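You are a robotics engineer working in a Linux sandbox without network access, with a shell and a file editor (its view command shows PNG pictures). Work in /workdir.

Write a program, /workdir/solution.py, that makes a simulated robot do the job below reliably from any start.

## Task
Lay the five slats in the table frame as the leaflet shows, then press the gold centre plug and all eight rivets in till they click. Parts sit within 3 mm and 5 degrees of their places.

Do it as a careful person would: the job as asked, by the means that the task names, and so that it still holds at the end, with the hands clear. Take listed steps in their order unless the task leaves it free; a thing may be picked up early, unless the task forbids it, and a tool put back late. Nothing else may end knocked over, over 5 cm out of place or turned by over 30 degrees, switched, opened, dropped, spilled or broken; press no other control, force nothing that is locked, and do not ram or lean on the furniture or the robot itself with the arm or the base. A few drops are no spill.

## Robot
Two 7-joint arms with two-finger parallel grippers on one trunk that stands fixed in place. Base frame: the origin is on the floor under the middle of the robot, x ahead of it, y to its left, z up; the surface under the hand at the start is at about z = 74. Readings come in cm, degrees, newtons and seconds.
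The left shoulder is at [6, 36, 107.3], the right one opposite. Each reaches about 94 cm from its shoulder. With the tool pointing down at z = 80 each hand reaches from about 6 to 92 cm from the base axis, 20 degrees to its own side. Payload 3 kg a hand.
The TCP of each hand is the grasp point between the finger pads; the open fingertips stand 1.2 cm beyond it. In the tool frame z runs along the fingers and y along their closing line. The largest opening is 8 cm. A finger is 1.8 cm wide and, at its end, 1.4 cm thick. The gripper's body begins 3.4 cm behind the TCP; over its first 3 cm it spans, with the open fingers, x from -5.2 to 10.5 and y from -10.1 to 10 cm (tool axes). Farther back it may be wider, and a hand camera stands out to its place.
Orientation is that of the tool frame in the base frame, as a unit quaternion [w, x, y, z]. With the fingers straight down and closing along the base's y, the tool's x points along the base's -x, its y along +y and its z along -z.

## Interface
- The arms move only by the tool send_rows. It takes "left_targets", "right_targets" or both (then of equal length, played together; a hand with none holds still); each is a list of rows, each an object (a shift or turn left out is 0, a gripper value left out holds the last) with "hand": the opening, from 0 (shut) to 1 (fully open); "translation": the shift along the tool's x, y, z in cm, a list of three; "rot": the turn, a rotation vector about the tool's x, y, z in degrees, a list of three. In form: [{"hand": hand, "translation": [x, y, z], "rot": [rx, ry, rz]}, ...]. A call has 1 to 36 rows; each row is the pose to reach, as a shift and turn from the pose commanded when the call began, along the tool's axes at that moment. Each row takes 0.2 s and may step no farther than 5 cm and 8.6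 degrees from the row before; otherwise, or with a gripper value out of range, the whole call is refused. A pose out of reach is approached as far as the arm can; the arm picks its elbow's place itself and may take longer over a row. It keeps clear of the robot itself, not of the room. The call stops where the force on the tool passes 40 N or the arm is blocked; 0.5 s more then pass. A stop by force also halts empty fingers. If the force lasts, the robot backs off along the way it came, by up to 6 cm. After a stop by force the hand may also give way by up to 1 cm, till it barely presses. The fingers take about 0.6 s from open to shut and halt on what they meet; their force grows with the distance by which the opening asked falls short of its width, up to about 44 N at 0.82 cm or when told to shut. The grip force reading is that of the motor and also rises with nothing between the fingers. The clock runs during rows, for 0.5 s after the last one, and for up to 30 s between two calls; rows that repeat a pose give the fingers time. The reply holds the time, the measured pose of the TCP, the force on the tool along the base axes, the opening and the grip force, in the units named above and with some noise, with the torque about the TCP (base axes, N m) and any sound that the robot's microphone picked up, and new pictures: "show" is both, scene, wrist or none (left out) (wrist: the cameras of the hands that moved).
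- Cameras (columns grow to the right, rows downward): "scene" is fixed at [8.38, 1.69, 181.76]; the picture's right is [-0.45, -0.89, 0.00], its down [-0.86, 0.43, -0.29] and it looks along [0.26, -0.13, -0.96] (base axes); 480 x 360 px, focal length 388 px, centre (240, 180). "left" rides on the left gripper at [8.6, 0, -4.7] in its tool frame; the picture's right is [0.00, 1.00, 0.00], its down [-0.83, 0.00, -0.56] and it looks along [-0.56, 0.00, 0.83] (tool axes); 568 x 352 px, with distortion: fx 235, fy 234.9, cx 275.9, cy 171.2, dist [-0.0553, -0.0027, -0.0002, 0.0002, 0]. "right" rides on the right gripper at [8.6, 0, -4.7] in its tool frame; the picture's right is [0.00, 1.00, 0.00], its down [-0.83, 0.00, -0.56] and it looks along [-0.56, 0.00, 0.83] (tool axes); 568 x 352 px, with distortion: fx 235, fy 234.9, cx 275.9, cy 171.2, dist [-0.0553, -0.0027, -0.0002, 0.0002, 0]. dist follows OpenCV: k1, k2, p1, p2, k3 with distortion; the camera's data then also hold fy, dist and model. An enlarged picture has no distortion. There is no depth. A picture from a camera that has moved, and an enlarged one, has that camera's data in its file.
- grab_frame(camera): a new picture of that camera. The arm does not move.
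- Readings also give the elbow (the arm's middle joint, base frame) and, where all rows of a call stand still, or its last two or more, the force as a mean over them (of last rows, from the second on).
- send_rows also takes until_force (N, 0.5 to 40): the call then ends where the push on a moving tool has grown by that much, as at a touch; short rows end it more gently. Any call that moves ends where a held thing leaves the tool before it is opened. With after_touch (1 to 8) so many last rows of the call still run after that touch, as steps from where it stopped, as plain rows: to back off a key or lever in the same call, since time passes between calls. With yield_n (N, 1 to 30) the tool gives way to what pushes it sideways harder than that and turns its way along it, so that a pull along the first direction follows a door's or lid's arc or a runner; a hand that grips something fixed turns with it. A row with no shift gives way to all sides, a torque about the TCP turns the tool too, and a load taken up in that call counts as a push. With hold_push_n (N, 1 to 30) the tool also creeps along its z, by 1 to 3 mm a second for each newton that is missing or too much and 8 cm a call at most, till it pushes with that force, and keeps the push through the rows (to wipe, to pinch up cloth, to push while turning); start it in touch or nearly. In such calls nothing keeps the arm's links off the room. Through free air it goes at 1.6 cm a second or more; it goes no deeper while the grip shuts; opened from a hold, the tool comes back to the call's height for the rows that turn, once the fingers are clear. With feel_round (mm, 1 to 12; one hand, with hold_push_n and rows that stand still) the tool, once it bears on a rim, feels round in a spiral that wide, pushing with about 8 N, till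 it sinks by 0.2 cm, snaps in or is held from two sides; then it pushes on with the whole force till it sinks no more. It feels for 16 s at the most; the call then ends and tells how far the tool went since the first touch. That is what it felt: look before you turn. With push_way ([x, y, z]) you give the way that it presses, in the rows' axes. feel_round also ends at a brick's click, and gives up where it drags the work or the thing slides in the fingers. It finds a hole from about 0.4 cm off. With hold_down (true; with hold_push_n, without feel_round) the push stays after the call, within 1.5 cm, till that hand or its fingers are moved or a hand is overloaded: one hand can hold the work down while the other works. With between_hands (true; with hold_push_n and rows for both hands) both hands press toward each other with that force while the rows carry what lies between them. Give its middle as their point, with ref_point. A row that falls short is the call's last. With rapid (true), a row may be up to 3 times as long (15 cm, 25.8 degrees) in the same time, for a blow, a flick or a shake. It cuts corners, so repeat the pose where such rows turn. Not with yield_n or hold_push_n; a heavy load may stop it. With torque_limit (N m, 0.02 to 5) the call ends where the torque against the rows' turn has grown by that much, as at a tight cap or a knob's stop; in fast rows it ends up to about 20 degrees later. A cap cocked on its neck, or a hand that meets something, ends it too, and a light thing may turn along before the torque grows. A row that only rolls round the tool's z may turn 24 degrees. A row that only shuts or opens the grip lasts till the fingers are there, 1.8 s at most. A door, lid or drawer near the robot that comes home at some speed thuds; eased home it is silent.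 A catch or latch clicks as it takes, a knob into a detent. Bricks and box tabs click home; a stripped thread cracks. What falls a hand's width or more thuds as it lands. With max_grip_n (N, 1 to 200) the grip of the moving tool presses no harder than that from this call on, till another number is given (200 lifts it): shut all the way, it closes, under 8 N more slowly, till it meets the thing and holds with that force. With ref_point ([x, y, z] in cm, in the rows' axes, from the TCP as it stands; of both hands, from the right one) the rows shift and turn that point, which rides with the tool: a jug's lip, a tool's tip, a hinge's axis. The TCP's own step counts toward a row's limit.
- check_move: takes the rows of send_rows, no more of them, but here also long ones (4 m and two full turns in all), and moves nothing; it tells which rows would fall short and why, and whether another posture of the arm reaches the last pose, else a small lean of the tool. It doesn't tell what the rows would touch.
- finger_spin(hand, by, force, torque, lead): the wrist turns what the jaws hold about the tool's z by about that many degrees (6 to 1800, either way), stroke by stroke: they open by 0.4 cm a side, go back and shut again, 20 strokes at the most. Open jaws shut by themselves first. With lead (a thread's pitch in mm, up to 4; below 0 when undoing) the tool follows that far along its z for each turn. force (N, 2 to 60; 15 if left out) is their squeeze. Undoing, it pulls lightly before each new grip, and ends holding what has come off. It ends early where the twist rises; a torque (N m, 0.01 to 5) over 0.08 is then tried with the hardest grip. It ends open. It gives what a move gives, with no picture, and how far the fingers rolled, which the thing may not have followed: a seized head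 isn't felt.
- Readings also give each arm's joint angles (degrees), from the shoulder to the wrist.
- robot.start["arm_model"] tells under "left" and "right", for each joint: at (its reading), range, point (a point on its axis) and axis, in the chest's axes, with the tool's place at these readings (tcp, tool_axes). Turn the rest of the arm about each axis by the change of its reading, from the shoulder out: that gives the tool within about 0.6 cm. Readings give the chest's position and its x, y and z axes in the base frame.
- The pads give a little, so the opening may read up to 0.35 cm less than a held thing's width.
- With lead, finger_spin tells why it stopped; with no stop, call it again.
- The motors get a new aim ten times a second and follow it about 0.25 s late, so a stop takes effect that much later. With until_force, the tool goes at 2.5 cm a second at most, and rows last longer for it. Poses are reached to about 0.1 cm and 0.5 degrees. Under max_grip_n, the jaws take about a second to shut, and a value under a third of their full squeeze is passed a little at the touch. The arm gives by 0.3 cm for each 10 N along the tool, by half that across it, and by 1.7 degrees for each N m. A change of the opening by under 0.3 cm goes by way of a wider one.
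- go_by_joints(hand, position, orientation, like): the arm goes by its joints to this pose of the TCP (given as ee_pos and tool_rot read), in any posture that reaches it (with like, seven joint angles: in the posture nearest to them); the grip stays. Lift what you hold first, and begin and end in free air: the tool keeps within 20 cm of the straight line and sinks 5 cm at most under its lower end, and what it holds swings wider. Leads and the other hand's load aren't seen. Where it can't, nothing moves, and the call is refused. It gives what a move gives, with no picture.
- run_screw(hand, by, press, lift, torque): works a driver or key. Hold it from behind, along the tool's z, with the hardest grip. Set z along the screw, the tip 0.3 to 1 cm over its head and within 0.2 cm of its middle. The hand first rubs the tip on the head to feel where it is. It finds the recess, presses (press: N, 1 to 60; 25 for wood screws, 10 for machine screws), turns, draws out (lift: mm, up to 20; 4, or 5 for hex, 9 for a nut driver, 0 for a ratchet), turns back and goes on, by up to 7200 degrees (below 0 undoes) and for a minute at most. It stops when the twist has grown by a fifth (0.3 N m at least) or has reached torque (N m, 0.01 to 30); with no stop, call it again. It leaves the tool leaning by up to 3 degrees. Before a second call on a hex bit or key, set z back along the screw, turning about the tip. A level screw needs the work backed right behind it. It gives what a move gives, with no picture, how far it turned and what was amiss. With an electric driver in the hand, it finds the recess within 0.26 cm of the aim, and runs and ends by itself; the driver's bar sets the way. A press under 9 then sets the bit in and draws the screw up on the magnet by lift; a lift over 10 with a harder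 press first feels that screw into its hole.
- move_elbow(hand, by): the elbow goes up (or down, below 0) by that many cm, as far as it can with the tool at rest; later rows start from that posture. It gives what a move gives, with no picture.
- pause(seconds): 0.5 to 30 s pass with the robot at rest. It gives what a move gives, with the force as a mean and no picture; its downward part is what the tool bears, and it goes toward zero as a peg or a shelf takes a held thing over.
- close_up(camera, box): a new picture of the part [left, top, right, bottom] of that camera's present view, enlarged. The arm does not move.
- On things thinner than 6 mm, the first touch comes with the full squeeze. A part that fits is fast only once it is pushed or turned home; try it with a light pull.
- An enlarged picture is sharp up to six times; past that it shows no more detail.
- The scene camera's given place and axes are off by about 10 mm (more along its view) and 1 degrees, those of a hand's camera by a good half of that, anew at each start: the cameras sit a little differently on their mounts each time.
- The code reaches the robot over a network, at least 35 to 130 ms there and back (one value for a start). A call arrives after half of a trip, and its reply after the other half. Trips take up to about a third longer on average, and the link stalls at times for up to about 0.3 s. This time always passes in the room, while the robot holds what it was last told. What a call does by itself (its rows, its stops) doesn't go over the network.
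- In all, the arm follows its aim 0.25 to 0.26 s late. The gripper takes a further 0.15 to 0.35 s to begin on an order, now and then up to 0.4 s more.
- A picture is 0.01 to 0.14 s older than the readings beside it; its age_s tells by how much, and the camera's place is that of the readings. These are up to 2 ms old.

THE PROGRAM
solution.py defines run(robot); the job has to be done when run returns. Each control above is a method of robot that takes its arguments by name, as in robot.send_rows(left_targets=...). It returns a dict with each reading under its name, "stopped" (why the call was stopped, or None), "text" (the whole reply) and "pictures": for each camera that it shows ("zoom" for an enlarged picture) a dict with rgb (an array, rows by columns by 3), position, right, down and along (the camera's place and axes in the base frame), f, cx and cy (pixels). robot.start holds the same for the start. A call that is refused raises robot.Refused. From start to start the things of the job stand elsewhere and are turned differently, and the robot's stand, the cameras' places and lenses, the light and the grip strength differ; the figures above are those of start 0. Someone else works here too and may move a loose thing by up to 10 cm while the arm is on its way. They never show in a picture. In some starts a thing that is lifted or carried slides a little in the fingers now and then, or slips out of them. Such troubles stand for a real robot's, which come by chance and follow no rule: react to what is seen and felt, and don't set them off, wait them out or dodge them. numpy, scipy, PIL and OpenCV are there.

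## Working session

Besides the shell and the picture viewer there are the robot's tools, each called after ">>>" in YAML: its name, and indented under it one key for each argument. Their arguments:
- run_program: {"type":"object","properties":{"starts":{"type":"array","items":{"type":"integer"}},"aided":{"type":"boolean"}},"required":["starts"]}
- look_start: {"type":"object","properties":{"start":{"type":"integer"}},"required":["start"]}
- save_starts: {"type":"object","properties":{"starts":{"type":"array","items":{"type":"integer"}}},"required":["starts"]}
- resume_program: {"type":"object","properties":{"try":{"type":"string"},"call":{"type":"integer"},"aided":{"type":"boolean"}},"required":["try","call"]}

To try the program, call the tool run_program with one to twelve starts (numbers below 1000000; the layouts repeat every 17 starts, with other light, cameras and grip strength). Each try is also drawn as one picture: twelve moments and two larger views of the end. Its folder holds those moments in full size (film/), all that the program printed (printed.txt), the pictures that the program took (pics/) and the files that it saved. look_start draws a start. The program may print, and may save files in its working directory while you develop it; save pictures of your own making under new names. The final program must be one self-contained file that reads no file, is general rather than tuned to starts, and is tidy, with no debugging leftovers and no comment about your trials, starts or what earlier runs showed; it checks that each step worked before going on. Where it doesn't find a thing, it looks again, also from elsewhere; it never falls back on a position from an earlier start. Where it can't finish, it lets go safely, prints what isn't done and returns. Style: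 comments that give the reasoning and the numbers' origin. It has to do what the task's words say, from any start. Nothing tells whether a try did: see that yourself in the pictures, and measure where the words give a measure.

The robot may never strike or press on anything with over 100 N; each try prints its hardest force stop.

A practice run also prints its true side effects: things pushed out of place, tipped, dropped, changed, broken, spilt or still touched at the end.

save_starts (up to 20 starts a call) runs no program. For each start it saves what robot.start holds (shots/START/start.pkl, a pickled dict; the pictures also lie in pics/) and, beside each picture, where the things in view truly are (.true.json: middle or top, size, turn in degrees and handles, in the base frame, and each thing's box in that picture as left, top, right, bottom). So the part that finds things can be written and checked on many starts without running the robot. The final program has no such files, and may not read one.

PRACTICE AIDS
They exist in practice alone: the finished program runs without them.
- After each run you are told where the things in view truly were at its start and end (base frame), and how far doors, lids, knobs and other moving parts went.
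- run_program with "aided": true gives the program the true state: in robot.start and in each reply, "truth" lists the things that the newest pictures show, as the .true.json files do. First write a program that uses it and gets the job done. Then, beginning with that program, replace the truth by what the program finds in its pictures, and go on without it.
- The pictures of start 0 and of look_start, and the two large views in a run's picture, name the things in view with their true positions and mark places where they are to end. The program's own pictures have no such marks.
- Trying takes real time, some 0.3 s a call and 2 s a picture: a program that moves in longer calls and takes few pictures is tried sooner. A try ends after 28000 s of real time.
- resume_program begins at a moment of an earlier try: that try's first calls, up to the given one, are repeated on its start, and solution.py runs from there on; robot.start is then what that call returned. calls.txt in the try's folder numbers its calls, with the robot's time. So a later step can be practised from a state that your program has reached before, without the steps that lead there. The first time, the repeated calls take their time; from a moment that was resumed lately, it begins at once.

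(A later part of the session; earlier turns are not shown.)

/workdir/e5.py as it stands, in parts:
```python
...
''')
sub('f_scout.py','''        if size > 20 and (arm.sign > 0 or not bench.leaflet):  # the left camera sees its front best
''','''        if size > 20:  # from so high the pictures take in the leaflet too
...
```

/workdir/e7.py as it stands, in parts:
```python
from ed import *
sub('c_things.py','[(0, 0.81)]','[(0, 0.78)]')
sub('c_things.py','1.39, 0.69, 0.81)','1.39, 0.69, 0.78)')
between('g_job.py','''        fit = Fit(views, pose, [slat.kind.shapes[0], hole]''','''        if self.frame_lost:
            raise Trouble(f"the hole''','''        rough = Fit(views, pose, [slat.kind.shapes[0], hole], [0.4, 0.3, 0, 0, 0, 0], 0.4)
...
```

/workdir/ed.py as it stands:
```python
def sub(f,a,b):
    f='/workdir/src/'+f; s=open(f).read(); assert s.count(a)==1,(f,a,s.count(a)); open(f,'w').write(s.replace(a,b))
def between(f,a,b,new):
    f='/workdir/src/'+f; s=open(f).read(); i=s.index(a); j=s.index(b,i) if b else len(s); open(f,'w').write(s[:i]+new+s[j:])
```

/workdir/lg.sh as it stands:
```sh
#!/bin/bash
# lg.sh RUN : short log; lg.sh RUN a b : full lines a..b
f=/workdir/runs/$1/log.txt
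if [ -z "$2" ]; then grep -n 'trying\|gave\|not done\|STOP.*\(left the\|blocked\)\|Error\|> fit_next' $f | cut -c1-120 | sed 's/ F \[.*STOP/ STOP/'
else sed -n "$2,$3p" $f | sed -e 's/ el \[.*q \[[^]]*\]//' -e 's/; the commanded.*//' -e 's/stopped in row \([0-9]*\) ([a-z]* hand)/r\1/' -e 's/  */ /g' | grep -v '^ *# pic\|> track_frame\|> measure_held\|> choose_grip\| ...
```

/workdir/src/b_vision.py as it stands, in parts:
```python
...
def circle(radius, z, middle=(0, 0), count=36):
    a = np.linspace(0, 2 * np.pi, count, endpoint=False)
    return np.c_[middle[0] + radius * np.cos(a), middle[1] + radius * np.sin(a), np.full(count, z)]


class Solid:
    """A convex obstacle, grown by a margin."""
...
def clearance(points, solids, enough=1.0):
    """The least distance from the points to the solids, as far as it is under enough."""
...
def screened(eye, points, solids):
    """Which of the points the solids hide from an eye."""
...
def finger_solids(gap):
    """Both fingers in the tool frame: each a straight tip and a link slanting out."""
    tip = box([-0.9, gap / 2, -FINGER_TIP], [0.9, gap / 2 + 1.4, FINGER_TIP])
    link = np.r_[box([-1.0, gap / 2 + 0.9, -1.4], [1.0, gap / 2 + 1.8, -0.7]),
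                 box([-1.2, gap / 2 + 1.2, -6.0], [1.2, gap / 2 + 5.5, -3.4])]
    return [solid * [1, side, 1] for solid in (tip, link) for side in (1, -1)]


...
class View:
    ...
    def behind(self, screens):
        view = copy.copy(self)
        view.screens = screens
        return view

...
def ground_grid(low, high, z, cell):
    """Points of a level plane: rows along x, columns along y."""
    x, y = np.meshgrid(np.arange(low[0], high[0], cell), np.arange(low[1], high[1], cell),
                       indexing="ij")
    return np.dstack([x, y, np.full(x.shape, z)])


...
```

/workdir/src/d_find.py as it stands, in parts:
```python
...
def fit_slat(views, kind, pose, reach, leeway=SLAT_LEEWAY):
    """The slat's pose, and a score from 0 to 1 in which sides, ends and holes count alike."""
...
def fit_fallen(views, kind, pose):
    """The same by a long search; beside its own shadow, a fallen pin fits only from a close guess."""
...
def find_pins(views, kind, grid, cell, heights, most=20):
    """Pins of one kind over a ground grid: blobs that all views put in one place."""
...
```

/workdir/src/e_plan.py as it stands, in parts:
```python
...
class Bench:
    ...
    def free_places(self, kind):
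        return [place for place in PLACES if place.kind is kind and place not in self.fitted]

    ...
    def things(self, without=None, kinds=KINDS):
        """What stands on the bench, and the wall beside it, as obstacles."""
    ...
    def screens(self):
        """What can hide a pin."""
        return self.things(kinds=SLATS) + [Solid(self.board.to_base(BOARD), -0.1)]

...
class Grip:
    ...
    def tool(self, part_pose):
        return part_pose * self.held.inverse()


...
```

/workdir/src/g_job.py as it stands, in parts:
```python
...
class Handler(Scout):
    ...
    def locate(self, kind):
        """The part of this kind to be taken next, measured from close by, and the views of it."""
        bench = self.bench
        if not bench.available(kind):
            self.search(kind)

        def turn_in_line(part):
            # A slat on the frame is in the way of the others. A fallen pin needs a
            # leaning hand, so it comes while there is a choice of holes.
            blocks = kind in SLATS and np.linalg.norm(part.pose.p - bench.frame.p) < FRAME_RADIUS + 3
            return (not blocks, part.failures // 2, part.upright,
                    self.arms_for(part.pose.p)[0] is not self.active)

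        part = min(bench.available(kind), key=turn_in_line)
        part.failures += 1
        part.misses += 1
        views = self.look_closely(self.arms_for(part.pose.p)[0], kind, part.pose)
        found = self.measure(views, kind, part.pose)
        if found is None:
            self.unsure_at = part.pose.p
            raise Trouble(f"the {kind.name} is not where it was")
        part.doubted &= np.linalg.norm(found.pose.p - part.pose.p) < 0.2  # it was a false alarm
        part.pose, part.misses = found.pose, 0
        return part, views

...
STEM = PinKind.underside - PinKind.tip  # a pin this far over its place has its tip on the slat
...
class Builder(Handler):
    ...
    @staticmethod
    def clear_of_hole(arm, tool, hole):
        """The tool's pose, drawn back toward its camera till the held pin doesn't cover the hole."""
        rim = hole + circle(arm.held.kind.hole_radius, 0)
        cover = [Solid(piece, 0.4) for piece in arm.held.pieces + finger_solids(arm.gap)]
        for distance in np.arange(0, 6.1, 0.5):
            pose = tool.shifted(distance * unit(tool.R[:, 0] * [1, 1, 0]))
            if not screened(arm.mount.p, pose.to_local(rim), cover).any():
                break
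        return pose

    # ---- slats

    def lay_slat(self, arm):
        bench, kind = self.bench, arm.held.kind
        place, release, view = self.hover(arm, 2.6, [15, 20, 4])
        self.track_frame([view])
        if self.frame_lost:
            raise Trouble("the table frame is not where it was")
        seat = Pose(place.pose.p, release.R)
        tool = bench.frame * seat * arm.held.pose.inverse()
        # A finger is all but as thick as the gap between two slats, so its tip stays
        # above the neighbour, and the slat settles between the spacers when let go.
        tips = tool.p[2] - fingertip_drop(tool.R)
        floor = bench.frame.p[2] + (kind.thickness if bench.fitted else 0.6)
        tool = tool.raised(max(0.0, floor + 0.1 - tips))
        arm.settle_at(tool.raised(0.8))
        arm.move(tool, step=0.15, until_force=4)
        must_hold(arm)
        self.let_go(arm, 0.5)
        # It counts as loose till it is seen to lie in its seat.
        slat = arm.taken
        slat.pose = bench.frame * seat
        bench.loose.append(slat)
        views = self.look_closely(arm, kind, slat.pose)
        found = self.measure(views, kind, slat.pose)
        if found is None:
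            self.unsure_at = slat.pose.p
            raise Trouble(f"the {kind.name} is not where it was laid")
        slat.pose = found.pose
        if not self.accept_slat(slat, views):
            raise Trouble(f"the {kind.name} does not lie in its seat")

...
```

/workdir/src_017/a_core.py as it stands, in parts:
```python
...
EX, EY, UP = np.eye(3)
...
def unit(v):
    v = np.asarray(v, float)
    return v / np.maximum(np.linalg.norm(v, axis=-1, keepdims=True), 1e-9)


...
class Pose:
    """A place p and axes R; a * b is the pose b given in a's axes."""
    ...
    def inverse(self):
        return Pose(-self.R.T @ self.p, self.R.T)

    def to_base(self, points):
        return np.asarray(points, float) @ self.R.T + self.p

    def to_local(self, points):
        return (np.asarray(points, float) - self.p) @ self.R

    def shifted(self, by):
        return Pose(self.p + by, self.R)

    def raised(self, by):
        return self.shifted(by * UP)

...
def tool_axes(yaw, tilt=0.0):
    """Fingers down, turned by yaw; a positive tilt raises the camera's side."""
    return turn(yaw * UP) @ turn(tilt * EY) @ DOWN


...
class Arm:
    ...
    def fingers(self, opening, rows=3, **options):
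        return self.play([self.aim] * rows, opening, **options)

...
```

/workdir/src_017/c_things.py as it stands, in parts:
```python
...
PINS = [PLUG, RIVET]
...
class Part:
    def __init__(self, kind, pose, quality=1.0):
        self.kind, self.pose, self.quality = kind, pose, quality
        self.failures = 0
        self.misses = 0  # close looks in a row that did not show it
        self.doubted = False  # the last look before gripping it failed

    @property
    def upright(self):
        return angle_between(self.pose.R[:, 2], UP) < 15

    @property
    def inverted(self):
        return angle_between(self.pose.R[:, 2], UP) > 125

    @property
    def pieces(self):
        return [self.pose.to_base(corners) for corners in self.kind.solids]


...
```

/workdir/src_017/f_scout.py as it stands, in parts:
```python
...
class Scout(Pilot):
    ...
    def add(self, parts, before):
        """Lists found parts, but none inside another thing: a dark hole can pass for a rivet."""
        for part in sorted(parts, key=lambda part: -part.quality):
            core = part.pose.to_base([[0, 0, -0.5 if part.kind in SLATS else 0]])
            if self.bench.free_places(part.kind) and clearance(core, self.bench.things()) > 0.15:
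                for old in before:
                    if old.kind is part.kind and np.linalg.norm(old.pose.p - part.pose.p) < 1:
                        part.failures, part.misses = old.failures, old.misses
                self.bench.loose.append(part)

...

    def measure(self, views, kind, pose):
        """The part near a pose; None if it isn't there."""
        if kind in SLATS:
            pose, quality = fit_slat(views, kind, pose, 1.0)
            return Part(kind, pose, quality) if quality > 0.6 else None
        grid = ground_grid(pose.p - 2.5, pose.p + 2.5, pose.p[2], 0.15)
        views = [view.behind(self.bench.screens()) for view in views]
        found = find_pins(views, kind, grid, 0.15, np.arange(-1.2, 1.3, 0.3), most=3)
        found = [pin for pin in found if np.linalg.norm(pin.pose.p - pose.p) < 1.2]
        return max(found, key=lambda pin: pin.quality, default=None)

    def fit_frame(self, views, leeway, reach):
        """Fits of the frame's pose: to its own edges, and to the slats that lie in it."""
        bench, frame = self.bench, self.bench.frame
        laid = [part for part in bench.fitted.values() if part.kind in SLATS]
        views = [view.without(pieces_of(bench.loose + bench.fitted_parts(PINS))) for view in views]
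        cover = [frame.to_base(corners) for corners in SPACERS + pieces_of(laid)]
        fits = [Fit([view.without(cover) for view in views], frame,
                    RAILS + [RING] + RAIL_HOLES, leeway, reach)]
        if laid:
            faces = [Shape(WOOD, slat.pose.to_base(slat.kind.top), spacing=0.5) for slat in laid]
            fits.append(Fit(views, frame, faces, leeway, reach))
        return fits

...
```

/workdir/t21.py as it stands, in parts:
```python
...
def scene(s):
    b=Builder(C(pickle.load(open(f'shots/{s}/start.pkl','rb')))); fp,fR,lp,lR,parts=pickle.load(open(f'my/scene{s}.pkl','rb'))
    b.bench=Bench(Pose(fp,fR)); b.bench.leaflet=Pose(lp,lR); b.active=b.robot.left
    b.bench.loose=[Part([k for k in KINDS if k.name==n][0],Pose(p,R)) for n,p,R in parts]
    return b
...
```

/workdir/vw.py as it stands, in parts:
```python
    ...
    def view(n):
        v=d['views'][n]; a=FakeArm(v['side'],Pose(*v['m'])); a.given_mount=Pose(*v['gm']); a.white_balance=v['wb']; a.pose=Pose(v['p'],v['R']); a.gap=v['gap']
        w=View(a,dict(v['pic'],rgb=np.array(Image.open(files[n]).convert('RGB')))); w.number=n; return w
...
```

```bash
cd /workdir && python3 t36.py $(grep -l '< calibrate_camera' runs/01[3-7]*/log.txt | cut -d/ -f2) | sed 's/_start/./'
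```

```text
013.0 v59 p at [-16.7 -30.1  -0.9] old l10 q0.64 new q0.75 l14 d0.09 core 1.00 all -0.02 t8.3
013.0 v61 p at [-16.7 -30.1  -1. ] old l7 q0.75 new q0.78 l169 d0.13 core 1.00 all 1.00 t8.1
013.0 v74 p at [-17.5 -28.8  -2.3] old None new q0.88 l39 d2.10 core 1.00 all -0.10 t8.8
013.1 v86 p at [  1.3 -37.4  -0.9] old l5 q0.79 new q0.84 l30 d0.07 core 1.00 all -0.25 t7.8
013.1 v90 r at [-15.5 -29.4  -0.8] old l0 q1.00 new q0.98 l0 d0.00 core 1.00 all 0.07 t6.7
013.1 v94 r at [ -5.  -45.7  -1.9] old l0 q0.98 new q0.96 l0 d0.01 core 1.00 all 0.08 t8.1
013.1 v102 r at [  1.4 -43.6  -1.9] old l0 q0.92 new q0.90 l0 d0.01 core 1.00 all 0.08 t8.1
013.1 v106 r at [-10.4  48.6  -1.9] old l0 q0.95 new q0.94 l0 d0.00 core 1.00 all 0.07 t7.6
013.1 v110 r at [-4.5 49.1 -1.9] old l0 q0.96 new q0.94 l0 d0.02 core 1.00 all 0.11 t6.5
013.1 v118 r at [ 1.2 49.1 -1.9] old l0 q0.98 new q0.97 l0 d0.00 core 1.00 all 0.09 t6.3
013.1 v122 r at [ 0.5 44.9 -2. ] old l0 q0.94 new q0.94 l0 d0.03 core 1.00 all 0.05 t8.0
013.1 v126 r at [-7.3 14.1 -2.7] old l79 q0.78 new q0.83 l79 d0.01 core 0.75 all -0.01 t6.3
013.1 v128 r at [-7.3 14.1 -2.6] old l79 q0.77 new q0.82 l79 d0.01 core 0.80 all 0.04 t6.7
013.1 v130 r at [-7.2 14.  -2.7] old l79 q0.79 new q0.83 l79 d0.01 core 0.72 all -0.04 t6.4
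013.1 v132 r at [-7.3 14.1 -2.6] old l79 q0.80 new q0.84 l79 d0.02 core 0.76 all -0.00 t5.9
013.1 v134 r at [-7.3 14.1 -2.7] old l79 q0.82 new q0.83 l79 d0.01 core 0.74 all -0.02 t6.8
013.1 v136 r at [-7.3 14.1 -2.6] old l79 q0.79 new q0.82 l79 d0.02 core 0.76 all -0.01 t5.1
013.1 v138 r at [-7.3 14.1 -2.6] old l79 q0.83 new q0.84 l79 d0.01 core 0.75 all -0.01 t6.1
013.1 v140 r at [-7.3 14.1 -2.6] old l79 q0.77 new q0.86 l79 d0.04 core 0.76 all -0.00 t7.8
013.15 v63 p at [ 15.8 -31.6  -0.9] old l1 q0.95 new q0.92 l0 d0.01 core 1.00 all 0.03 t10.5
013.15 v71 r at [ -3.  -40.9  -0.9] old l0 q1.00 new q0.97 l0 d0.00 core 1.00 all 0.04 t7.5
013.15 v75 r at [ 16.5 -20.8  -0.9] old l0 q0.97 new q0.97 l0 d0.00 core 1.00 all -0.02 t8.1
013.15 v79 r at [ -9.7 -42.7  -2.6] old l48 q0.98 new q0.99 l48 d0.01 core 0.80 all 0.01 t8.1
013.15 v83 r at [-1.9 48.1 -2. ] old l0 q0.96 new q0.93 l0 d0.01 core 1.00 all 0.04 t6.0
013.15 v87 r at [-12.8  44.4  -1.9] old l1 q0.90 new q0.92 l1 d0.01 core 1.00 all 0.09 t5.9
013.15 v91 r at [-13.9  36.9  -0.8] old l1 q0.97 new q0.98 l1 d0.01 core 1.00 all 0.08 t5.5
013.15 v95 r at [ 2.5 46.  -1.9] old l0 q0.94 new q0.90 l0 d0.02 core 1.00 all 0.08 t6.3
013.2 v61 p at [-14.9 -29.7  -0.7] old l1 q0.92 new q0.89 l0 d0.01 core 1.00 all 0.17 t6.9
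013.2 v65 r at [ -6.7 -39.4  -0.8] old l0 q0.95 new q0.94 l0 d0.01 core 1.00 all 0.08 t4.9
013.2 v69 r at [-13.7 -25.9  -0.7] old l0 q1.00 new q0.96 l0 d0.01 core 1.00 all 0.19 t7.7
013.2 v73 r at [ 16.6 -38.2  -0.7] old l0 q0.98 new q0.95 l0 d0.00 core 1.00 all 0.18 t6.5
013.2 v77 r at [  2.7 -43.8  -1.8] old l0 q0.92 new q0.92 l0 d0.01 core 1.00 all 0.18 t7.1
013.2 v81 r at [-7.4 48.2 -1.9] old l0 q0.95 new q0.91 l0 d0.00 core 1.00 all 0.09 t5.6
013.2 v85 r at [ 0.1 47.3 -1.9] old l0 q0.93 new q0.90 l0 d0.01 core 1.00 all 0.09 t7.5
013.2 v93 r at [16.7 29.4 -0.8] old l0 q0.95 new q0.92 l0 d0.01 core 1.00 all 0.10 t7.1
013.4 v51 p at [  1.7 -47.   -1.9] old l1 q0.95 new q0.90 l1 d0.00 core 1.00 all 0.12 t6.6
013.4 v55 r at [  8.4 -38.9  -0.8] old l0 q0.98 new q0.96 l0 d0.01 core 1.00 all 0.11 t7.0
013.4 v59 r at [ 16.6 -25.2  -0.8] old l0 q0.96 new q0.96 l0 d0.00 core 1.00 all 0.11 t7.0
013.4 v63 r at [-13.2 -23.9  -0.7] old l0 q0.90 new q0.91 l0 d0.01 core 1.00 all 0.16 t6.6
013.4 v70 r at [ 10.  -41.9  -0.8] old l0 q0.91 new q0.89 l0 d0.00 core 1.00 all 0.08 t6.7
013.4 v74 r at [-16.7  24.9  -0.8] old l0 q0.97 new q0.94 l0 d0.00 core 1.00 all 0.09 t6.3
013.4 v78 r at [-4.1 49.3 -1.9] old l1 q0.87 new q0.86 l0 d0.02 core 1.00 all 0.10 t8.5
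013.4 v82 r at [14.1 39.5 -0.9] old l0 q0.93 new q0.91 l0 d0.01 core 1.00 all 0.05 t8.8
013.4 v86 r at [-9.8 42.5 -0.8] old l0 q0.74 new q0.75 l0 d0.01 core 0.78 all 0.10 t7.1
013.4 v90 r at [-13.1 -23.8  -1.3] old None new q0.43 l67 d0.52 core 1.00 all 0.86 t7.7
013.4 v97 r at [-11.2 -23.6  -2.5] old l79 q0.94 new q0.97 l79 d0.01 core 0.89 all 0.13 t8.0
015.0 v79 r at [-15.6  36.5  -0.9] old l3 q0.86 new q0.87 l3 d0.00 core 1.00 all -0.00 t6.1
015.1 v145 p at [  1.3 -37.5  -0.7] old l0 q0.68 new q0.71 l7 d0.05 core 1.00 all 0.09 t6.4
015.1 v170 r at [ -6.  -17.1  -2.6] old l79 q0.98 new q0.99 l79 d0.01 core 0.80 all 0.04 t7.7
015.13 v69 r at [ 19.5 -26.   -3.7] old l89 q0.90 new q0.91 l89 d0.01 core 0.76 all 0.06 t7.9
015.13 v77 r at [ 19.3 -25.9  -3.7] old None new q0.92 l78 d0.04 core 0.79 all 0.02 t7.2
015.13 v84 r at [ 19.3 -25.9  -3.7] old l78 q0.90 new q0.92 l78 d0.00 core 0.79 all 0.02 t6.9
015.5 v55 r at [ 26.4 -60.   -3.5] old None new q0.31 l51 d0.54 core 1.00 all -0.70 t9.6
015.5 v88 r at [ -0.7 -26.   -1.5] old None new q0.50 l24 d0.88 core 1.00 all -0.45 t9.2
015.5 v101 r at [ -0.4 -25.8  -0.9] old None new q0.41 l14 d0.39 core 1.00 all 0.01 t7.6
015.5 v114 r at [ -0.6 -26.3  -0.4] old None new q0.40 l22 d0.77 core 1.00 all 0.58 t10.3
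015.6 v72 p at [ 25.7 -31.7  -3. ] old l70 q0.95 new q0.95 l69 d0.09 core 0.67 all -0.72 t6.9
015.9 v55 r at [-16.4  23.5  -2.6] old l56 q0.92 new q0.93 l56 d0.01 core 0.81 all 0.01 t5.6
015.9 v83 r at [  2.1 -36.6  -0.7] old l6 q0.89 new q0.90 l6 d0.01 core 0.58 all 0.04 t7.7
015.9 v91 r at [ -3.8 -17.   -2.6] old l79 q0.99 new q0.99 l79 d0.00 core 0.79 all 0.03 t6.1
016.8 v84 p at [  2.5 -41.6  -4.1] old None new q0.67 l40 d0.64 core -0.36 all -1.94 t9.3
016.8 v91 p at [  2.9 -42.2  -2. ] old l70 q0.92 new q0.95 l70 d0.00 core 1.00 all -0.04 t7.9
016.8 v94 p at [ -0.2 -24.   -2. ] old l69 q0.94 new q0.96 l69 d0.01 core 1.00 all -0.09 t6.9
016.8 v98 r at [-13.5  -4.9   0.7] old None new q0.57 l139 d0.26 core 0.15 all -0.59 t8.4
016.8 v157 r at [ 9.8 52.1 -3.6] old None new q0.98 l80 d0.08 core 0.85 all 0.09 t6.5
016.8 v164 r at [ 9.8 52.1 -3.7] old l78 q1.00 new q1.00 l78 d0.01 core 0.82 all 0.05 t5.7
016.8 v175 r at [ 8.  26.1 -2.5] old l78 q0.91 new q0.93 l78 d0.01 core 0.87 all 0.10 t6.6
016.8 v184 r at [ 0.1 26.1 -2.6] old l78 q0.93 new q0.94 l78 d0.01 core 0.82 all 0.06 t8.0
016.8 v193 r at [ 0.1 26.1 -2.6] old l79 q0.89 new q0.90 l79 d0.01 core 0.80 all 0.03 t7.3
016.8 v202 r at [-0.  26.  -2.6] old l78 q0.90 new q0.92 l78 d0.00 core 0.83 all 0.06 t8.7
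017.10 v93 r at [ 6.3 -8.1  1.4] old l64 q0.66 new q0.69 l116 d0.01 core 0.62 all 0.04 t8.7
017.10 v95 r at [ 6.3 -8.1  1.4] old l62 q0.77 new q0.78 l118 d0.01 core 0.61 all 0.03 t6.5
017.10 v109 r at [ -2.1 -26.9  -2.6] old l78 q0.95 new q0.96 l78 d0.00 core 0.81 all 0.03 t6.2
017.10 v145 r at [-6.2  8.2  1.3] old None new q0.74 l119 d0.03 core 0.66 all -0.02 t6.8
017.10 v166 r at [ 6.3 -8.1  1.4] old l62 q0.78 new q0.79 l118 d0.02 core 0.63 all 0.03 t6.8
017.10 v168 r at [ 6.4 -8.1  1.3] old l62 q0.77 new q0.79 l118 d0.01 core 0.63 all 0.03 t6.5
017.10 v170 r at [ 25.1 -60.7   0.4] old None new q0.41 l155 d0.54 core 1.00 all 1.00 t10.3
017.10 v177 r at [13.9 -3.6  0.2] old None new q0.81 l87 d1.48 core -0.34 all -0.93 t13.2
017.10 v189 r at [11.   8.3  0.5] old None new q0.62 l41 d0.64 core -0.04 all -1.95 t7.2
017.10 v206 r at [ 6.4 -8.1  1.3] old l62 q0.77 new q0.77 l118 d0.01 core 0.63 all 0.03 t9.1
017.10 v208 r at [ 6.3 -8.1  1.4] old l62 q0.76 new q0.77 l118 d0.01 core 0.64 all 0.04 t8.2
017.10 v210 r at [ 6.4 -8.1  1.3] old l62 q0.77 new q0.76 l118 d0.01 core 0.64 all 0.03 t7.2
017.10 v212 r at [ 6.3 -8.1  1.4] old l61 q0.76 new q0.77 l119 d0.00 core 0.63 all 0.05 t6.7
017.10 v214 r at [ 6.3 -8.1  1.3] old l62 q0.74 new q0.77 l118 d0.01 core 0.65 all 0.04 t8.5
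017.10 v216 r at [ 6.3 -8.1  1.4] old l62 q0.77 new q0.76 l118 d0.01 core 0.63 all 0.04 t9.4
017.10 v218 r at [ 6.3 -8.1  1.4] old l62 q0.75 new q0.76 l118 d0.01 core 0.63 all 0.05 t9.3
017.11 v107 r at [ 1.  23.8 -2.5] old l78 q0.91 new q0.92 l79 d0.00 core 0.86 all 0.09 t6.8
017.11 v119 r at [ 2.7 44.6 -3.8] old None new q0.82 l109 d0.10 core 0.73 all -0.03 t10.8
017.11 v126 r at [ 2.7 44.6 -3.7] old None new q0.90 l112 d0.06 core 0.77 all 0.01 t6.9
017.11 v142 r at [-11.    7.9   0.8] old None new q0.33 l71 d0.21 core 0.29 all -0.77 t7.8
017.11 v191 r at [12.1 -7.7  0.3] old None new q0.72 l83 d0.31 core -0.20 all -0.86 t7.3
017.11 v228 r at [13.  -2.6  1.5] old None new q0.51 l24 d0.71 core 0.64 all -1.39 t9.8
017.11 v280 r at [10.7  8.1  1.2] old None new q0.44 l54 d0.20 core 0.58 all -0.98 t8.1
017.12 v93 r at [ -8.3 -14.2  -2.7] old l79 q0.90 new q0.92 l79 d0.01 core 0.72 all -0.04 t8.2
017.12 v96 r at [  0.4 -23.8  -2.6] old l80 q0.98 new q0.98 l79 d0.00 core 0.76 all 0.00 t9.5
017.12 v119 r at [ 3.4 17.6 -2.6] old l78 q0.94 new q0.96 l79 d0.00 core 0.77 all 0.00 t12.6
017.12 v135 r at [-5.5 16.7 -2.6] old l79 q0.98 new q0.98 l79 d0.01 core 0.83 all 0.06 t8.0
017.12 v138 r at [-0.1 26.4 -2.6] old l79 q0.92 new q0.91 l79 d0.00 core 0.75 all -0.01 t7.6
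017.14 v129 r at [-4.2 46.4 -4. ] old l0 q0.97 new q0.98 l180 d0.00 core 0.49 all -0.01 t8.2
017.14 v132 r at [-4.3 46.4 -3.9] old l0 q0.97 new q0.98 l180 d0.01 core 0.55 all 0.05 t8.4
017.14 v151 r at [-1.2  4.3  1.9] old l0 q0.99 new q0.99 l180 d0.00 core 0.50 all -0.00 t8.4
017.14 v154 r at [  8.5 -23.1  -2.6] old l80 q0.94 new q0.95 l80 d0.01 core 0.85 all 0.09 t8.6
017.14 v158 r at [-4.3 46.4 -4. ] old l0 q0.97 new q0.98 l180 d0.00 core 0.53 all 0.03 t8.8
017.14 v161 r at [-4.2 46.3 -4. ] old l0 q0.98 new q0.98 l180 d0.01 core 0.54 all 0.04 t6.9
017.14 v164 r at [-4.1 46.3 -4. ] old l0 q0.97 new q0.98 l180 d0.00 core 0.54 all 0.04 t7.4
017.14 v167 r at [-4.2 46.2 -3.9] old l0 q0.97 new q0.98 l180 d0.01 core 0.56 all 0.05 t8.7
017.14 v170 r at [-4.1 45.9 -4. ] old l0 q0.98 new q0.97 l180 d0.01 core 0.54 all 0.03 t7.8
017.14 v173 r at [-4.1 46.  -4. ] old l0 q0.97 new q0.98 l180 d0.01 core 0.54 all 0.04 t10.0
017.14 v176 r at [-4.1 46.1 -4. ] old l0 q0.96 new q0.98 l180 d0.01 core 0.53 all 0.03 t9.4
017.14 v184 r at [-4.2 45.9 -4. ] old l0 q0.98 new q0.98 l180 d0.00 core 0.53 all 0.03 t7.6
017.14 v187 r at [-4.2 45.8 -4. ] old l0 q0.97 new q0.98 l180 d0.00 core 0.51 all 0.01 t9.9
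017.14 v190 r at [-4.2 45.7 -4. ] old l0 q0.99 new q0.99 l180 d0.00 core 0.52 all 0.02 t9.4
017.14 v193 r at [-4.3 45.7 -4. ] old l0 q0.97 new q0.98 l180 d0.00 core 0.52 all 0.02 t9.8
017.14 v196 r at [-4.5 45.6 -4. ] old l0 q0.96 new q0.97 l180 d0.01 core 0.55 all 0.05 t10.6
017.16 v84 r at [  0.4 -18.3  -2.6] old l78 q0.90 new q0.90 l78 d0.01 core 0.84 all 0.06 t9.6
017.16 v87 r at [ -0.1 -25.7  -2.6] old l79 q0.97 new q0.99 l79 d0.01 core 0.84 all 0.07 t8.4
017.16 v115 r at [ 10.7 -17.5  -2.6] old l79 q0.94 new q0.96 l79 d0.01 core 0.79 all 0.03 t10.6
017.16 v118 r at [ -0.  -26.3  -2.6] old l78 q0.97 new q0.98 l79 d0.01 core 0.84 all 0.07 t7.7
017.16 v130 r at [ 6.  21.9 -2.6] old l76 q0.87 new q0.89 l77 d0.03 core 0.79 all -0.03 t9.5
017.16 v146 r at [ 1.6 35.3 -2.6] old l78 q0.95 new q0.95 l79 d0.01 core 0.80 all 0.04 t8.8
017.8 v137 r at [11.2 33.6 -2.6] old l79 q0.79 new q0.80 l79 d0.00 core 0.77 all 0.01 t7.6
017.8 v140 r at [ 8.  25.6 -2.6] old l79 q0.88 new q0.90 l79 d0.01 core 0.76 all -0.01 t9.2
017.8 v154 r at [-13.7  -4.1   0.4] old None new q0.60 l156 d0.40 core -0.07 all -0.67 t14.6
017.8 v161 r at [3.  2.8 1. ] old None new q0.60 l49 d0.31 core 0.54 all -1.26 t8.4
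017.8 v183 r at [11.   8.1  0.8] old None new q0.66 l56 d0.17 core 0.29 all -1.31 t8.7
017.8 v205 r at [11.   7.9  0.6] old None new q0.60 l36 d0.34 core 0.11 all -0.62 t6.9
017.8 v252 r at [  5.6 -61.7   4. ] old None new q0.41 l153 d0.50 core 1.00 all 1.00 t6.8
017.8 v279 r at [-11.1   8.1   1.1] old None new q0.37 l56 d0.27 core 0.61 all -0.99 t7.5
017.8 v306 r at [-11.    8.    0.7] old None new q0.50 l58 d0.17 core 0.22 all -1.33 t9.4
017.8 v323 r at [13.2 -2.7  1.4] old None new q0.61 l50 d0.91 core 0.71 all -0.07 t7.9
017.8 v340 r at [-13.5  -4.7   0.7] old None new q0.45 l58 d0.08 core 0.18 all -0.97 t7.0
017.8 v347 r at [3.4 2.9 0.4] old None new q0.62 l76 d1.01 core -0.08 all -0.95 t9.8
017.8 v369 r at [11.   8.2  0.6] old None new q0.68 l55 d0.10 core 0.08 all -1.54 t7.1
```

```bash
cd /workdir && python3 - <<'EOF'
from ed import *
between('f_scout.py','    def measure(self, views, kind, pose):','    def fit_frame','''    def measure(self, views, part):
        """A loose part as these views show it near its last pose; None if it isn't there."""
        bench, kind, last = self.bench, part.kind, part.pose
        if kind in SLATS:
            pose, quality = fit_slat(views, kind, last, 1.0)
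            return Part(kind, pose, quality) if quality > 0.6 else None
        views, solids = [view.behind(bench.screens()) for view in views], bench.solids(without=part)
        grid = ground_grid(last.p - 2.5, last.p + 2.5, last.p[2], 0.15)
        found = [pin for pin in find_pins(views, kind, grid, 0.15, np.arange(-1.2, 1.3, 0.3), most=3)
                 if np.linalg.norm(pin.pose.p - last.p) < 1.2 and clearance(pin.core, solids) > 0.15]
        if found:
            return max(found, key=lambda pin: pin.quality)
        # A long search fits shadows too, but only a real pin rests on things without sinking in.
        pin = fit_fallen(views, kind, last)
        rests = abs(clearance(pin.pose.to_base(kind.corners), solids)) < 0.3
        return pin if rests and pin.quality > 0.7 else None

''')
sub('f_scout.py','''            core = part.pose.to_base([[0, 0, -0.5 if part.kind in SLATS else 0]])
            if self.bench.free_places(part.kind) and clearance(core, self.bench.things()) > 0.15:''',
'''            if self.bench.free_places(part.kind) and clearance(part.core, self.bench.things()) > 0.15:''')
sub('c_things.py','''    @property
    def pieces(self):''','''    @property
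    def core(self):
        return self.pose.to_base([[0, 0, -0.5 if self.kind in SLATS else 0]])

    @property
    def pieces(self):''')
sub('g_job.py','found = self.measure(views, kind, part.pose)','found = self.measure(views, part)')
sub('g_job.py','found = self.measure(views, kind, slat.pose)','found = self.measure(views, slat)')
between('g_job.py','''    def clear_of_hole(arm, tool, hole):''','    # ---- slats','''    def clear_of_hole(arm, tool, hole):
        """The tool's pose, shifted forward or back till the camera sees the hole past pin and fingers."""
        rim = hole + circle(arm.held.kind.hole_radius, 0)
        cover = [Solid(piece, 0.4) for piece in arm.held.pieces + finger_solids(arm.gap)]
        field = 0.9 * arm.picture_size / 2 / arm.lens["f"]
        for distance in sorted(np.arange(-8, 8.1, 0.5), key=abs):
            pose = tool.shifted(distance * unit(tool.R[:, 0] * [1, 1, 0]))
            seen = (pose * arm.mount).to_local(rim)
            if ((np.abs(seen[:, :2]) < field * seen[:, 2:]).all()
                    and not screened(arm.mount.p, pose.to_local(rim), cover).any()):
                return pose
        return tool

''')
sub('g_job.py','tool = tool.raised(max(0.0, floor + 0.1 - tips))','tool = tool.raised(max(0.0, floor + 0.25 - tips))')
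EOF
cat > t37.py <<'EOF'
from t21 import *
b=scene(0); arm=b.robot.left
for kind in PINS:
  for side in (0,.35,-.35):
    out=[]
    for pitch in range(-55,56,10):
        axes=tool_axes(0,pitch); arm.held=Part(kind,Pose([side,0,.85],axes.T)); b.robot.readings['left_finger_gap']=kind.width-.1
        hole=np.array([50,0,79.2]); tool=Pose(hole+(0.4+STEM+2.6)*UP)*arm.held.pose.inverse()
        t=tool.raised(max(0.0, hole[2] + 7.5 - (tool * arm.mount).p[2])); r=b.clear_of_hole(arm,t,hole)
        out.append('%d:%s'%(pitch,'NONE' if r is t else '%.1f'%((r.p-t.p)@unit(t.R[:,0]*[1,1,0]))))
    print(kind.name,side,*out)
EOF
python3 t37.py; ./lg.sh 017_start16 | sed -n 1,30p | cut -c1-90
```

```text
plug 0 -55:2.5 -45:0.0 -35:0.0 -25:0.0 -15:0.0 -5:0.0 5:0.0 15:-0.5 25:-1.0 35:-2.0 45:-2.5 55:-3.5
plug 0.35 -55:2.5 -45:0.0 -35:0.0 -25:0.0 -15:0.0 -5:0.0 5:0.0 15:-0.5 25:-1.5 35:-2.0 45:-3.0 55:-3.5
plug -0.35 -55:2.0 -45:0.0 -35:0.0 -25:0.0 -15:0.0 -5:0.0 5:0.0 15:-0.5 25:-1.0 35:-2.0 45:-2.5 55:-3.5
rivet 0 -55:2.0 -45:0.0 -35:0.0 -25:0.0 -15:0.0 -5:0.0 5:0.0 15:0.0 25:0.0 35:-0.5 45:-1.5 55:-2.0
rivet 0.35 -55:2.0 -45:0.0 -35:0.0 -25:0.0 -15:0.0 -5:0.0 5:0.0 15:0.0 25:-0.5 35:-0.5 45:-1.5 55:-2.0
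rivet -0.35 -55:1.5 -45:0.0 -35:0.0 -25:0.0 -15:0.0 -5:0.0 5:0.0 15:0.0 25:0.0 35:-1.0 45:-1.5 55:-2.5
104:> fit_next long slat
169:> fit_next middling slat
198:trying: DROP middling slat [ 0.8 10.5  7.9]
205:trying again: the middling slat is no longer square in the fingers
236:> fit_next middling slat
326:> fit_next middling slat
394:> fit_next short slat
524:> fit_next short slat
586:> fit_next plug
632:trying again: the hole in the long slat is not where it was
653:> fit_next plug
669:trying again: the hole in the long slat is not where it was
700:> fit_next plug
752:> fit_next rivet
783:trying: DROP rivet [ -1.8 -23.7   7.9]
790:trying again: the rivet is no longer square in the fingers
815:> fit_next rivet
854:trying again: the rivet had to be moved for a better grip
857:> fit_next rivet
913:> fit_next rivet
948:trying: DROP rivet [  8.3 -43.1   8. ]
955:trying again: the rivet is no longer square in the fingers
979:> fit_next rivet
1031:> fit_next rivet
1085:> fit_next rivet
1114:trying: DROP rivet [ 11.3 -22.2   8. ]
1121:trying again: the rivet is no longer square in the fingers
1143:> fit_next rivet
1181:trying again: the rivet had to be moved for a better grip
1184:> fit_next rivet
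```

```bash
cd /workdir && grep -n "HEARD" runs/01[3-7]*/log.txt | grep -v "\['snap'\]" | cut -c1-130; n=$(grep -n "'pop'" runs/017_start12/log.txt | head -1 | cut -d: -f1); W=130 ./lg.sh 017_start12 $((n-12)) $((n+12)); grep -n "pop" runs/017_start12/calls.txt | head
```

```text
runs/013_start0/log.txt:447:   . t330  HEARD ['thud'] l 25 [47.69 13.77 86.46] y-49 l0 F [-0.5 -1.2  1.1] gap 0.00 el [ 17.  29. 1
runs/016_start12/log.txt:574:  . t594  HEARD ['thud'] l 13 [55.98 18.03 81.83] y-0 l0 F [ 0.5 -0.4 -1.2] gap 0.00 el [ 24.  29. 13
runs/016_start12/log.txt:758:   . t774  HEARD ['thud'] l 11 [56.04 -2.34 86.37] y-0 l0 F [ 1.  -0.3 -1.7] gap 0.01 el [ 25.  23. 1
runs/016_start8/log.txt:353:  . t293  HEARD ['thud'] r 3 [ 48.94 -16.69  86.43] y0 l1 F [-0.4 -0.2 -0.2] gap 4.53 el [ 18. -31. 13
runs/016_start8/log.txt:1165:   . t1223  HEARD ['pop'] r 5 [51.27 -8.48 83.84] y-0 l0 F [0.  0.  0.1] gap 1.19 el [ 22. -27. 134.]
runs/016_start8/log.txt:1235:  . t1312  HEARD ['pop'] r 5 [51.4  -8.49 82.13] y1 l1 F [-3.   0.3 -1.6] gap 1.24 el [ 23. -26. 134.
runs/016_start8/log.txt:1384:  . t1486  HEARD ['thud'] l 3 [55.26 39.93 86.54] y64 l0 F [-0.2  0.3 -1.3] gap 1.84 el [ 20.  38. 13
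runs/016_start8/log.txt:1650:  . t1770 go_by_joints HEARD ['pop'] l 0 [40.17  3.01 86.54] y-43 l49 F [-0.9 -0.1 -0.9] gap 1.20 el 
runs/017_start10/log.txt:198:  . t245  HEARD ['thud'] l 3 [70.72 30.88 86.43] y-1 l1 F [-0.5 -0.5 -0.2] gap 4.54 el [ 30.  34. 130
runs/017_start12/log.txt:1201:  . t1257  HEARD ['pop'] l 5 [51.28  3.09 82.23] y-0 l8 F [-2.2  0.6 -0.6] gap 1.31 el [ 25.  25. 13
runs/017_start14/log.txt:503:  . t448  HEARD ['thud'] r 3 [ 56.05 -25.3   86.45] y0 l0 F [ 0.5 -0.3 -0.4] gap 4.51 el [ 21. -33. 1
runs/017_start14/log.txt:636:  . t578  HEARD ['thud'] l 3 [56.02 19.3  86.39] y0 l0 F [ 0.6 -0.2 -0.5] gap 4.52 el [ 22.  31. 135.
runs/017_start8/log.txt:340:  . t373  HEARD ['thud'] r 3 [ 51.11 -16.74  86.48] y-0 l1 F [-0.4 -0.1  0. ] gap 4.52 el [ 19. -31. 1
 ~ fit 129 measure_held [v126] n 70 share 0.99 0.99 d [-0.02 0.01 -0.01] [-1.26 0.12 -0. ]
 < measure_held None P[-0.01 -0.04 0.85] y-179.9 l7.8 axis [ 7.66 -1.25] cpu 0.0
 < hover [Place[-5.2 11. 1.8], P[-5.2 11. 2.05] y-0.0 l0.0, v126] cpu 0.4
 > find_hole v126 Place[-5.2 11. 1.8]
 ~ fit 130 find_hole [v126] n 80 share 0.79 0.85 d [ 0.09 -0. 0. ] [0. 0. 0.]
 ~ fit 131 find_hole [v126] n 24 share 1.00 1.00 d [0. 0. 0.] [0. 0. 0.]
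 < find_hole [-5.27 11.01 1.4 ] cpu 0.1
 . t1249 l 3 [51.02 3.06 83.62] y-0 l8 F [0.7 0.2 0.5] gap 1.31 
 . t1252 l 13 [51.04 3.08 82.24] y-0 l8 F [ 0.1 0.2 -0.1] gap 1.31 uf4 
 . t1253 l 1 [51.06 3.08 82.15] y-0 l8 F [0.7 0.7 0.5] gap 1.31 
 . t1255 l 11 [50.99 3.12 81.74] y-0 l8 F [-1.5 -0.7 -0.6] gap 1.31 uf4 STOP r7: the force on the tool changed by as much as was a
 . t1257 HEARD ['pop'] l 5 [51.28 3.09 82.23] y-0 l8 F [-2.2 0.6 -0.6] gap 1.31 
 . t1259 l 11 [51.26 3.03 81.9 ] y-0 l8 F [-2.8 0. -0.1] gap 1.31 uf4 STOP r7: the force on the tool changed by as much as was ask
 . t1260 l 5 [50.99 3.15 82.2 ] y-0 l8 F [ 0.1 0.5 -0.5] gap 1.31 
 . t1263 l 11 [50.97 3.07 81.35] y-0 l8 F [0.6 0.1 0.1] gap 1.31 uf4 
 . t1265 l 4 [50.98 3.08 81.35] y-0 l8 F [-0.3 1.6 0.3] gap 2.17 
 . t1267 l 6 [50.94 3.09 83.83] y-0 l8 F [0. 0. 0.6] gap 2.17 
 > press Place[-5.2 11. 1.8] 6
 . t1268 l 1 [51.02 3.13 86.36] y-0 l8 F [-0.7 -0.6 0.5] gap 2.17 
 . t1269 go_by_joints l 0 [50.9 3.07 86.46] y-0 l8 F [ 0.2 -0.7 -0.2] gap 2.17 
 . t1271 l 5 [50.95 3.04 84.51] y-0 l0 F [0.4 0.6 0.3] gap 0.01 
 . t1272 l 3 [51.03 3.02 83.11] y-0 l0 F [ 0.5 -0.2 0.4] gap 0.01 
 . t1276 HEARD ['snap'] l 22 [50.95 3.03 82.05] y-0 l0 F [ 0.2 -0.1 0.5] gap 0.01 uf6 STOP r15: the force on the tool changed by a
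 . t1277 l 2 [51.04 2.99 82.56] y-0 l0 F [0.2 1.3 0.5] gap 0.01 
```

```bash
cd /workdir && W=120 ./lg.sh 016_start8 1154 1172; echo ...; W=120 ./lg.sh 016_start8 1228 1240; echo ...; W=140 ./lg.sh 016_start8 1644 1654; grep -n "< hover\|> press\|snap" runs/016_start8/log.txt | sed 's/  */ /g' | cut -c1-60 | sed -n 7,40p
```

```text
 > measure [v125, v126] rivet P[51.2 -8.5 80.27] y0.0 l0.0
 < measure <rivet P[51.24 -8.51 80.28] y0.0 l0.0 q0.99 f0> cpu 1.2
 < choose_grip [right, Grip(P[0. 0. 1.] y180.0 l0.0 open 2.8 c1.0)] cpu 5.6
 > pick <rivet P[51.24 -8.51 80.28] y0.0 l0.0 q0.99 f1> right Grip(P[0. 0. 1.] y180.0 l0.0 open 2.8 c1.0)
 . t1216 r 7 [51.28 -8.48 85.28] y-0 l0 F [0.5 0.7 0.3] gap 2.77 
 ~ fit 197 last_look [v127] n 55 share 1.00 1.00 d [-0.01 0.01 0. ] [0. 0. 0.]
 . t1217 r 3 [51.27 -8.53 82.88] y-0 l0 F [-0.5 0. -0.5] gap 2.77 
 . t1220 r 10 [51.23 -8.51 81.27] y-0 l0 F [0.2 0.1 0. ] gap 2.77 uf4 
 . t1222 HEARD ['snap'] r 5 [51.18 -8.49 81.28] y-0 l0 F [-2.8 0.1 -0.7] gap 1.19 
 . t1223 HEARD ['pop'] r 5 [51.27 -8.48 83.84] y-0 l0 F [0. 0. 0.1] gap 1.19 
 > set_pin right
 . t1224 r 1 [51.12 -8.45 86.47] y-0 l0 F [ 0.1 -0.3 -0.9] gap 1.19 
 . t1225 r 1 [51.12 -8.45 86.49] y0 l1 F [ 0.1 0.1 -0.6] gap 1.19 
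trying: DROP rivet [ 5.1 -5.5 8. ]
 . t1226 r 3 [51.09 -8.43 85.96] y0 l1 F [-0.2 0.2 -0.1] gap 1.81 
 . t1228 r 4 [51.09 -8.43 85.96] y0 l1 F [-0.3 0.7 0.5] gap 0.00 
 > hover right 4.70 [1.50, 2.50, 1.50]
...
 > find_hole v136 Place[ 5.2 -5.5 1.8]
 ~ fit 200 find_hole [v136] n 76 share 1.00 1.00 d [-0.04 0.02 0. ] [0. 0. 0.]
 < find_hole [ 5.14 -5.5 1.4 ] cpu 0.0
 . t1304 r 3 [51.18 -8.43 83.55] y1 l1 F [0.2 0.3 0.6] gap 1.24 
 . t1308 r 13 [51.2 -8.49 82.24] y1 l1 F [ 0.6 -0.3 0.6] gap 1.24 uf4 
 . t1308 r 1 [51.26 -8.42 82.16] y1 l1 F [ 0. -0.6 -0.3] gap 1.24 
 . t1311 r 11 [51.22 -8.43 81.67] y1 l1 F [-1.8 -0.8 0.3] gap 1.24 uf4 STOP r9: the force on the tool changed by as much
 . t1312 HEARD ['pop'] r 5 [51.4 -8.49 82.13] y1 l1 F [-3. 0.3 -1.6] gap 1.24 
 . t1314 r 11 [51.41 -8.45 81.82] y1 l1 F [-1.2 0.3 1.3] gap 1.24 uf4 STOP r8: the force on the tool changed by as much 
 . t1316 r 5 [51.16 -8.48 82.11] y1 l1 F [ 0. -0.3 0. ] gap 1.24 
 . t1319 r 11 [51.19 -8.48 81.27] y1 l1 F [-0.4 0. -0.6] gap 1.24 uf4 
 . t1320 r 4 [51.19 -8.48 81.28] y1 l1 F [1. 0. 0.9] gap 2.16 
 . t1322 r 6 [51.18 -8.55 83.83] y1 l1 F [-0.3 -0.2 0. ] gap 2.16 
...
trying again: the hole in the middling slat is not where it was
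> recover
 . t1763 l 3 [40.2 3.02 86.49] y-43 l49 F [ 0.9 -0.3 -0.6] gap 1.20 
 > set_down left
 > resting_pose left
 < resting_pose P[45.98 22.99 75.85] y-4.5 l78.4 cpu 0.6
 . t1770 go_by_joints HEARD ['pop'] l 0 [40.17 3.01 86.54] y-43 l49 F [-0.9 -0.1 -0.9] gap 1.20 
 . t1775 l 20 [46.23 15.98 86.46] y3 l31 F [-0.3 0.2 0. ] gap 1.20 
 . t1778 go_by_joints l 0 [46.25 15.96 86.45] y3 l31 F [ 0.3 0. -0.7] gap 1.20 
 . t1780 l 9 [46.44 23. 78.84] y3 l31 F [0.7 0. 0.4] gap 1.20 
 . t1783 l 16 [46.54 23.03 77.44] y3 l31 F [-0.5 -0.2 -0.1] gap 1.18 uf3 STOP r13: the force on the tool changed by as much as was asked
891: > press Place[0. 0. 1.8] 1
896: . t896 HEARD ['snap'] r 22 [45.96 -2.99 82.04] y0 l0 F 
967: < hover [Place[ 5.2 -11. 1.8], P[ 5.2 -11. 2.05] y0.0 l
977: > press Place[ 5.2 -11. 1.8] 2
981: . t999 HEARD ['snap'] r 22 [ 51.14 -13.93 82.04] y0 l0 
1075: < hover [Place[ -5.2 -11. 1.8], P[ -5.2 -11. 2.05] y0.
1085: > press Place[ -5.2 -11. 1.8] 3
1090: . t1131 HEARD ['snap'] r 22 [ 40.75 -14.02 82.05] y-0 
1128: < hover [Place[-5.2 -5.5 1.8], P[-5.2 -5.5 2.05] y-90.
1139: > press Place[-5.2 -5.5 1.8] 4
1143: . t1197 HEARD ['snap'] r 22 [40.88 -8.51 82.06] y0 l0 
1164: . t1222 HEARD ['snap'] r 5 [51.18 -8.49 81.28] y-0 l0 
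1227: < hover [Place[ 5.2 -5.5 1.8], P[ 5.2 -5.5 2.05] y0.0 
1241: > press Place[ 5.2 -5.5 1.8] 7
1247: . t1332 HEARD ['snap'] r 22 [51.29 -8.5 82.05] y0 l1 F
1340: < hover [Place[ 5.2 11. 1.8], P[ 5.2 11. 2.05] y0.0 l0
1350: > press Place[ 5.2 11. 1.8] 9
1354: . t1454 HEARD ['snap'] l 22 [51.18 8.02 82.05] y0 l0 F
1508: < hover [Place[5.2 5.5 1.8], P[5.2 5.5 2.05] y-45.0 l0
1518: > press Place[5.2 5.5 1.8] 11
1523: . t1651 HEARD ['snap'] l 22 [51.29 2.54 82.05] y-0 l0 
1557: < hover [Place[-5.2 11. 1.8], P[-5.2 11. 2.05] y0.0 l0
1567: > press Place[-5.2 11. 1.8] 12
1571: . t1699 HEARD ['snap'] l 22 [40.82 7.85 82.09] y0 l0 F
1606: < hover [Place[-5.2 5.5 1.8], P[-5.2 5.5 2.45] y-45.0 
1638: < hover [Place[-5.2 5.5 1.8], P[-5.2 5.5 2.45] y-45.0 
1701: < hover [Place[-5.2 5.5 1.8], P[-5.2 5.5 2.65] y-75.0 
1739: < hover [Place[-5.2 5.5 1.8], P[-5.2 5.5 2.65] y-75.0 
1819: < hover [Place[-5.2 5.5 1.8], P[-5.2 5.5 2.65] y-75.0 
1848: < hover [Place[-5.2 5.5 1.8], P[-5.2 5.5 2.45] y-75.0 
1913: < hover [Place[-5.2 5.5 1.8], P[-5.2 5.5 2.65] y-90.0 
1939: < hover [Place[-5.2 5.5 1.8], P[-5.2 5.5 2.65] y-90.0 
1950: > press Place[-5.2 5.5 1.8] 14
1955: . t2037 HEARD ['snap'] l 22 [40.81 2.44 82.07] y-0 l0 
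```

```bash
cd /workdir && grep -n "< hover\|> press\|snap\|trying" runs/017_start12/log.txt | sed 's/  */ /g' | cut -c1-70 | tail -32; ls runs/017_start12; tail -3 runs/017_start12/calls.txt | cut -c1-200
```

```text
773: > press Place[ 5.2 -5.5 1.8] 1
777: . t760 HEARD ['snap'] r 22 [ 61.21 -13.49 82.14] y0 l0 F [-0.2 0.
807:trying: DROP rivet [ -6.2 -17.7 7.9]
814:trying again: the rivet is no longer square in the fingers
879:trying again: the rivet had to be moved for a better grip
915: < hover [Place[ -5.2 -11. 1.8], P[ -5.2 -11. 2.45] y15.0 l0.0, v9
926: > press Place[ -5.2 -11. 1.8] 2
931: . t958 HEARD ['snap'] r 22 [ 50.77 -19.08 82.05] y0 l0 F [ 0. -0.
970: < hover [Place[ 5.2 -11. 1.8], P[ 5.2 -11. 2.9] y15.0 l0.0, v103]
977:trying again: the hole in the short slat is not where it was
1007: < hover [Place[5.2 5.5 1.8], P[5.2 5.5 2.05] y15.0 l0.0, v108] c
1018: > press Place[5.2 5.5 1.8] 3
1022: . t1049 HEARD ['snap'] r 22 [61.23 -2.51 82.05] y0 l0 F [-0.9 -0
1036: > press Place[ 5.2 -11. 1.8] 4
1039: . t1067 HEARD ['snap'] r 22 [ 61.1 -18.98 82.06] y-0 l0 F [-0.8 
1072:trying: DROP rivet [ 2.2 16.9 8. ]
1079:trying again: the rivet is no longer square in the fingers
1138: < hover [Place[ 5.2 11. 1.8], P[ 5.2 11. 2.45] y-75.0 l0.0, v122
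1149: > press Place[ 5.2 11. 1.8] 5
1154: . t1216 HEARD ['snap'] l 22 [61.23 2.99 82.05] y0 l0 F [ 0.3 -0.
1192: < hover [Place[-5.2 11. 1.8], P[-5.2 11. 2.05] y-0.0 l0.0, v126]
1207: > press Place[-5.2 11. 1.8] 6
1212: . t1276 HEARD ['snap'] l 22 [50.95 3.03 82.05] y-0 l0 F [ 0.2 -0
1243:trying: DROP rivet [-5.8 22.1 8. ]
1250:trying again: the rivet is no longer square in the fingers
1306:trying again: the rivet had to be moved for a better grip
1348: < hover [Place[-5.2 5.5 1.8], P[-5.2 5.5 2.45] y-105.0 l0.0, v14
1359: > press Place[-5.2 5.5 1.8] 8
1364: . t1469 HEARD ['snap'] l 22 [50.83 -2.56 82.05] y-0 l0 F [0.5 0.
1406: < hover [Place[-5.2 -5.5 1.8], P[-5.2 -5.5 2.05] y-0.0 l0.0, v14
1418: > press Place[-5.2 -5.5 1.8] 9
1423: . t1528 HEARD ['snap'] l 22 [ 50.94 -13.59 82.05] y0 l0 F [ 0.2 
calls.txt
data.pkl
film
film.png
log.txt
pics
printed.txt
solution.py
738 1544.6 s go_by_joints
739 1546.2 s send_rows
740 1547.6 s send_rows
```

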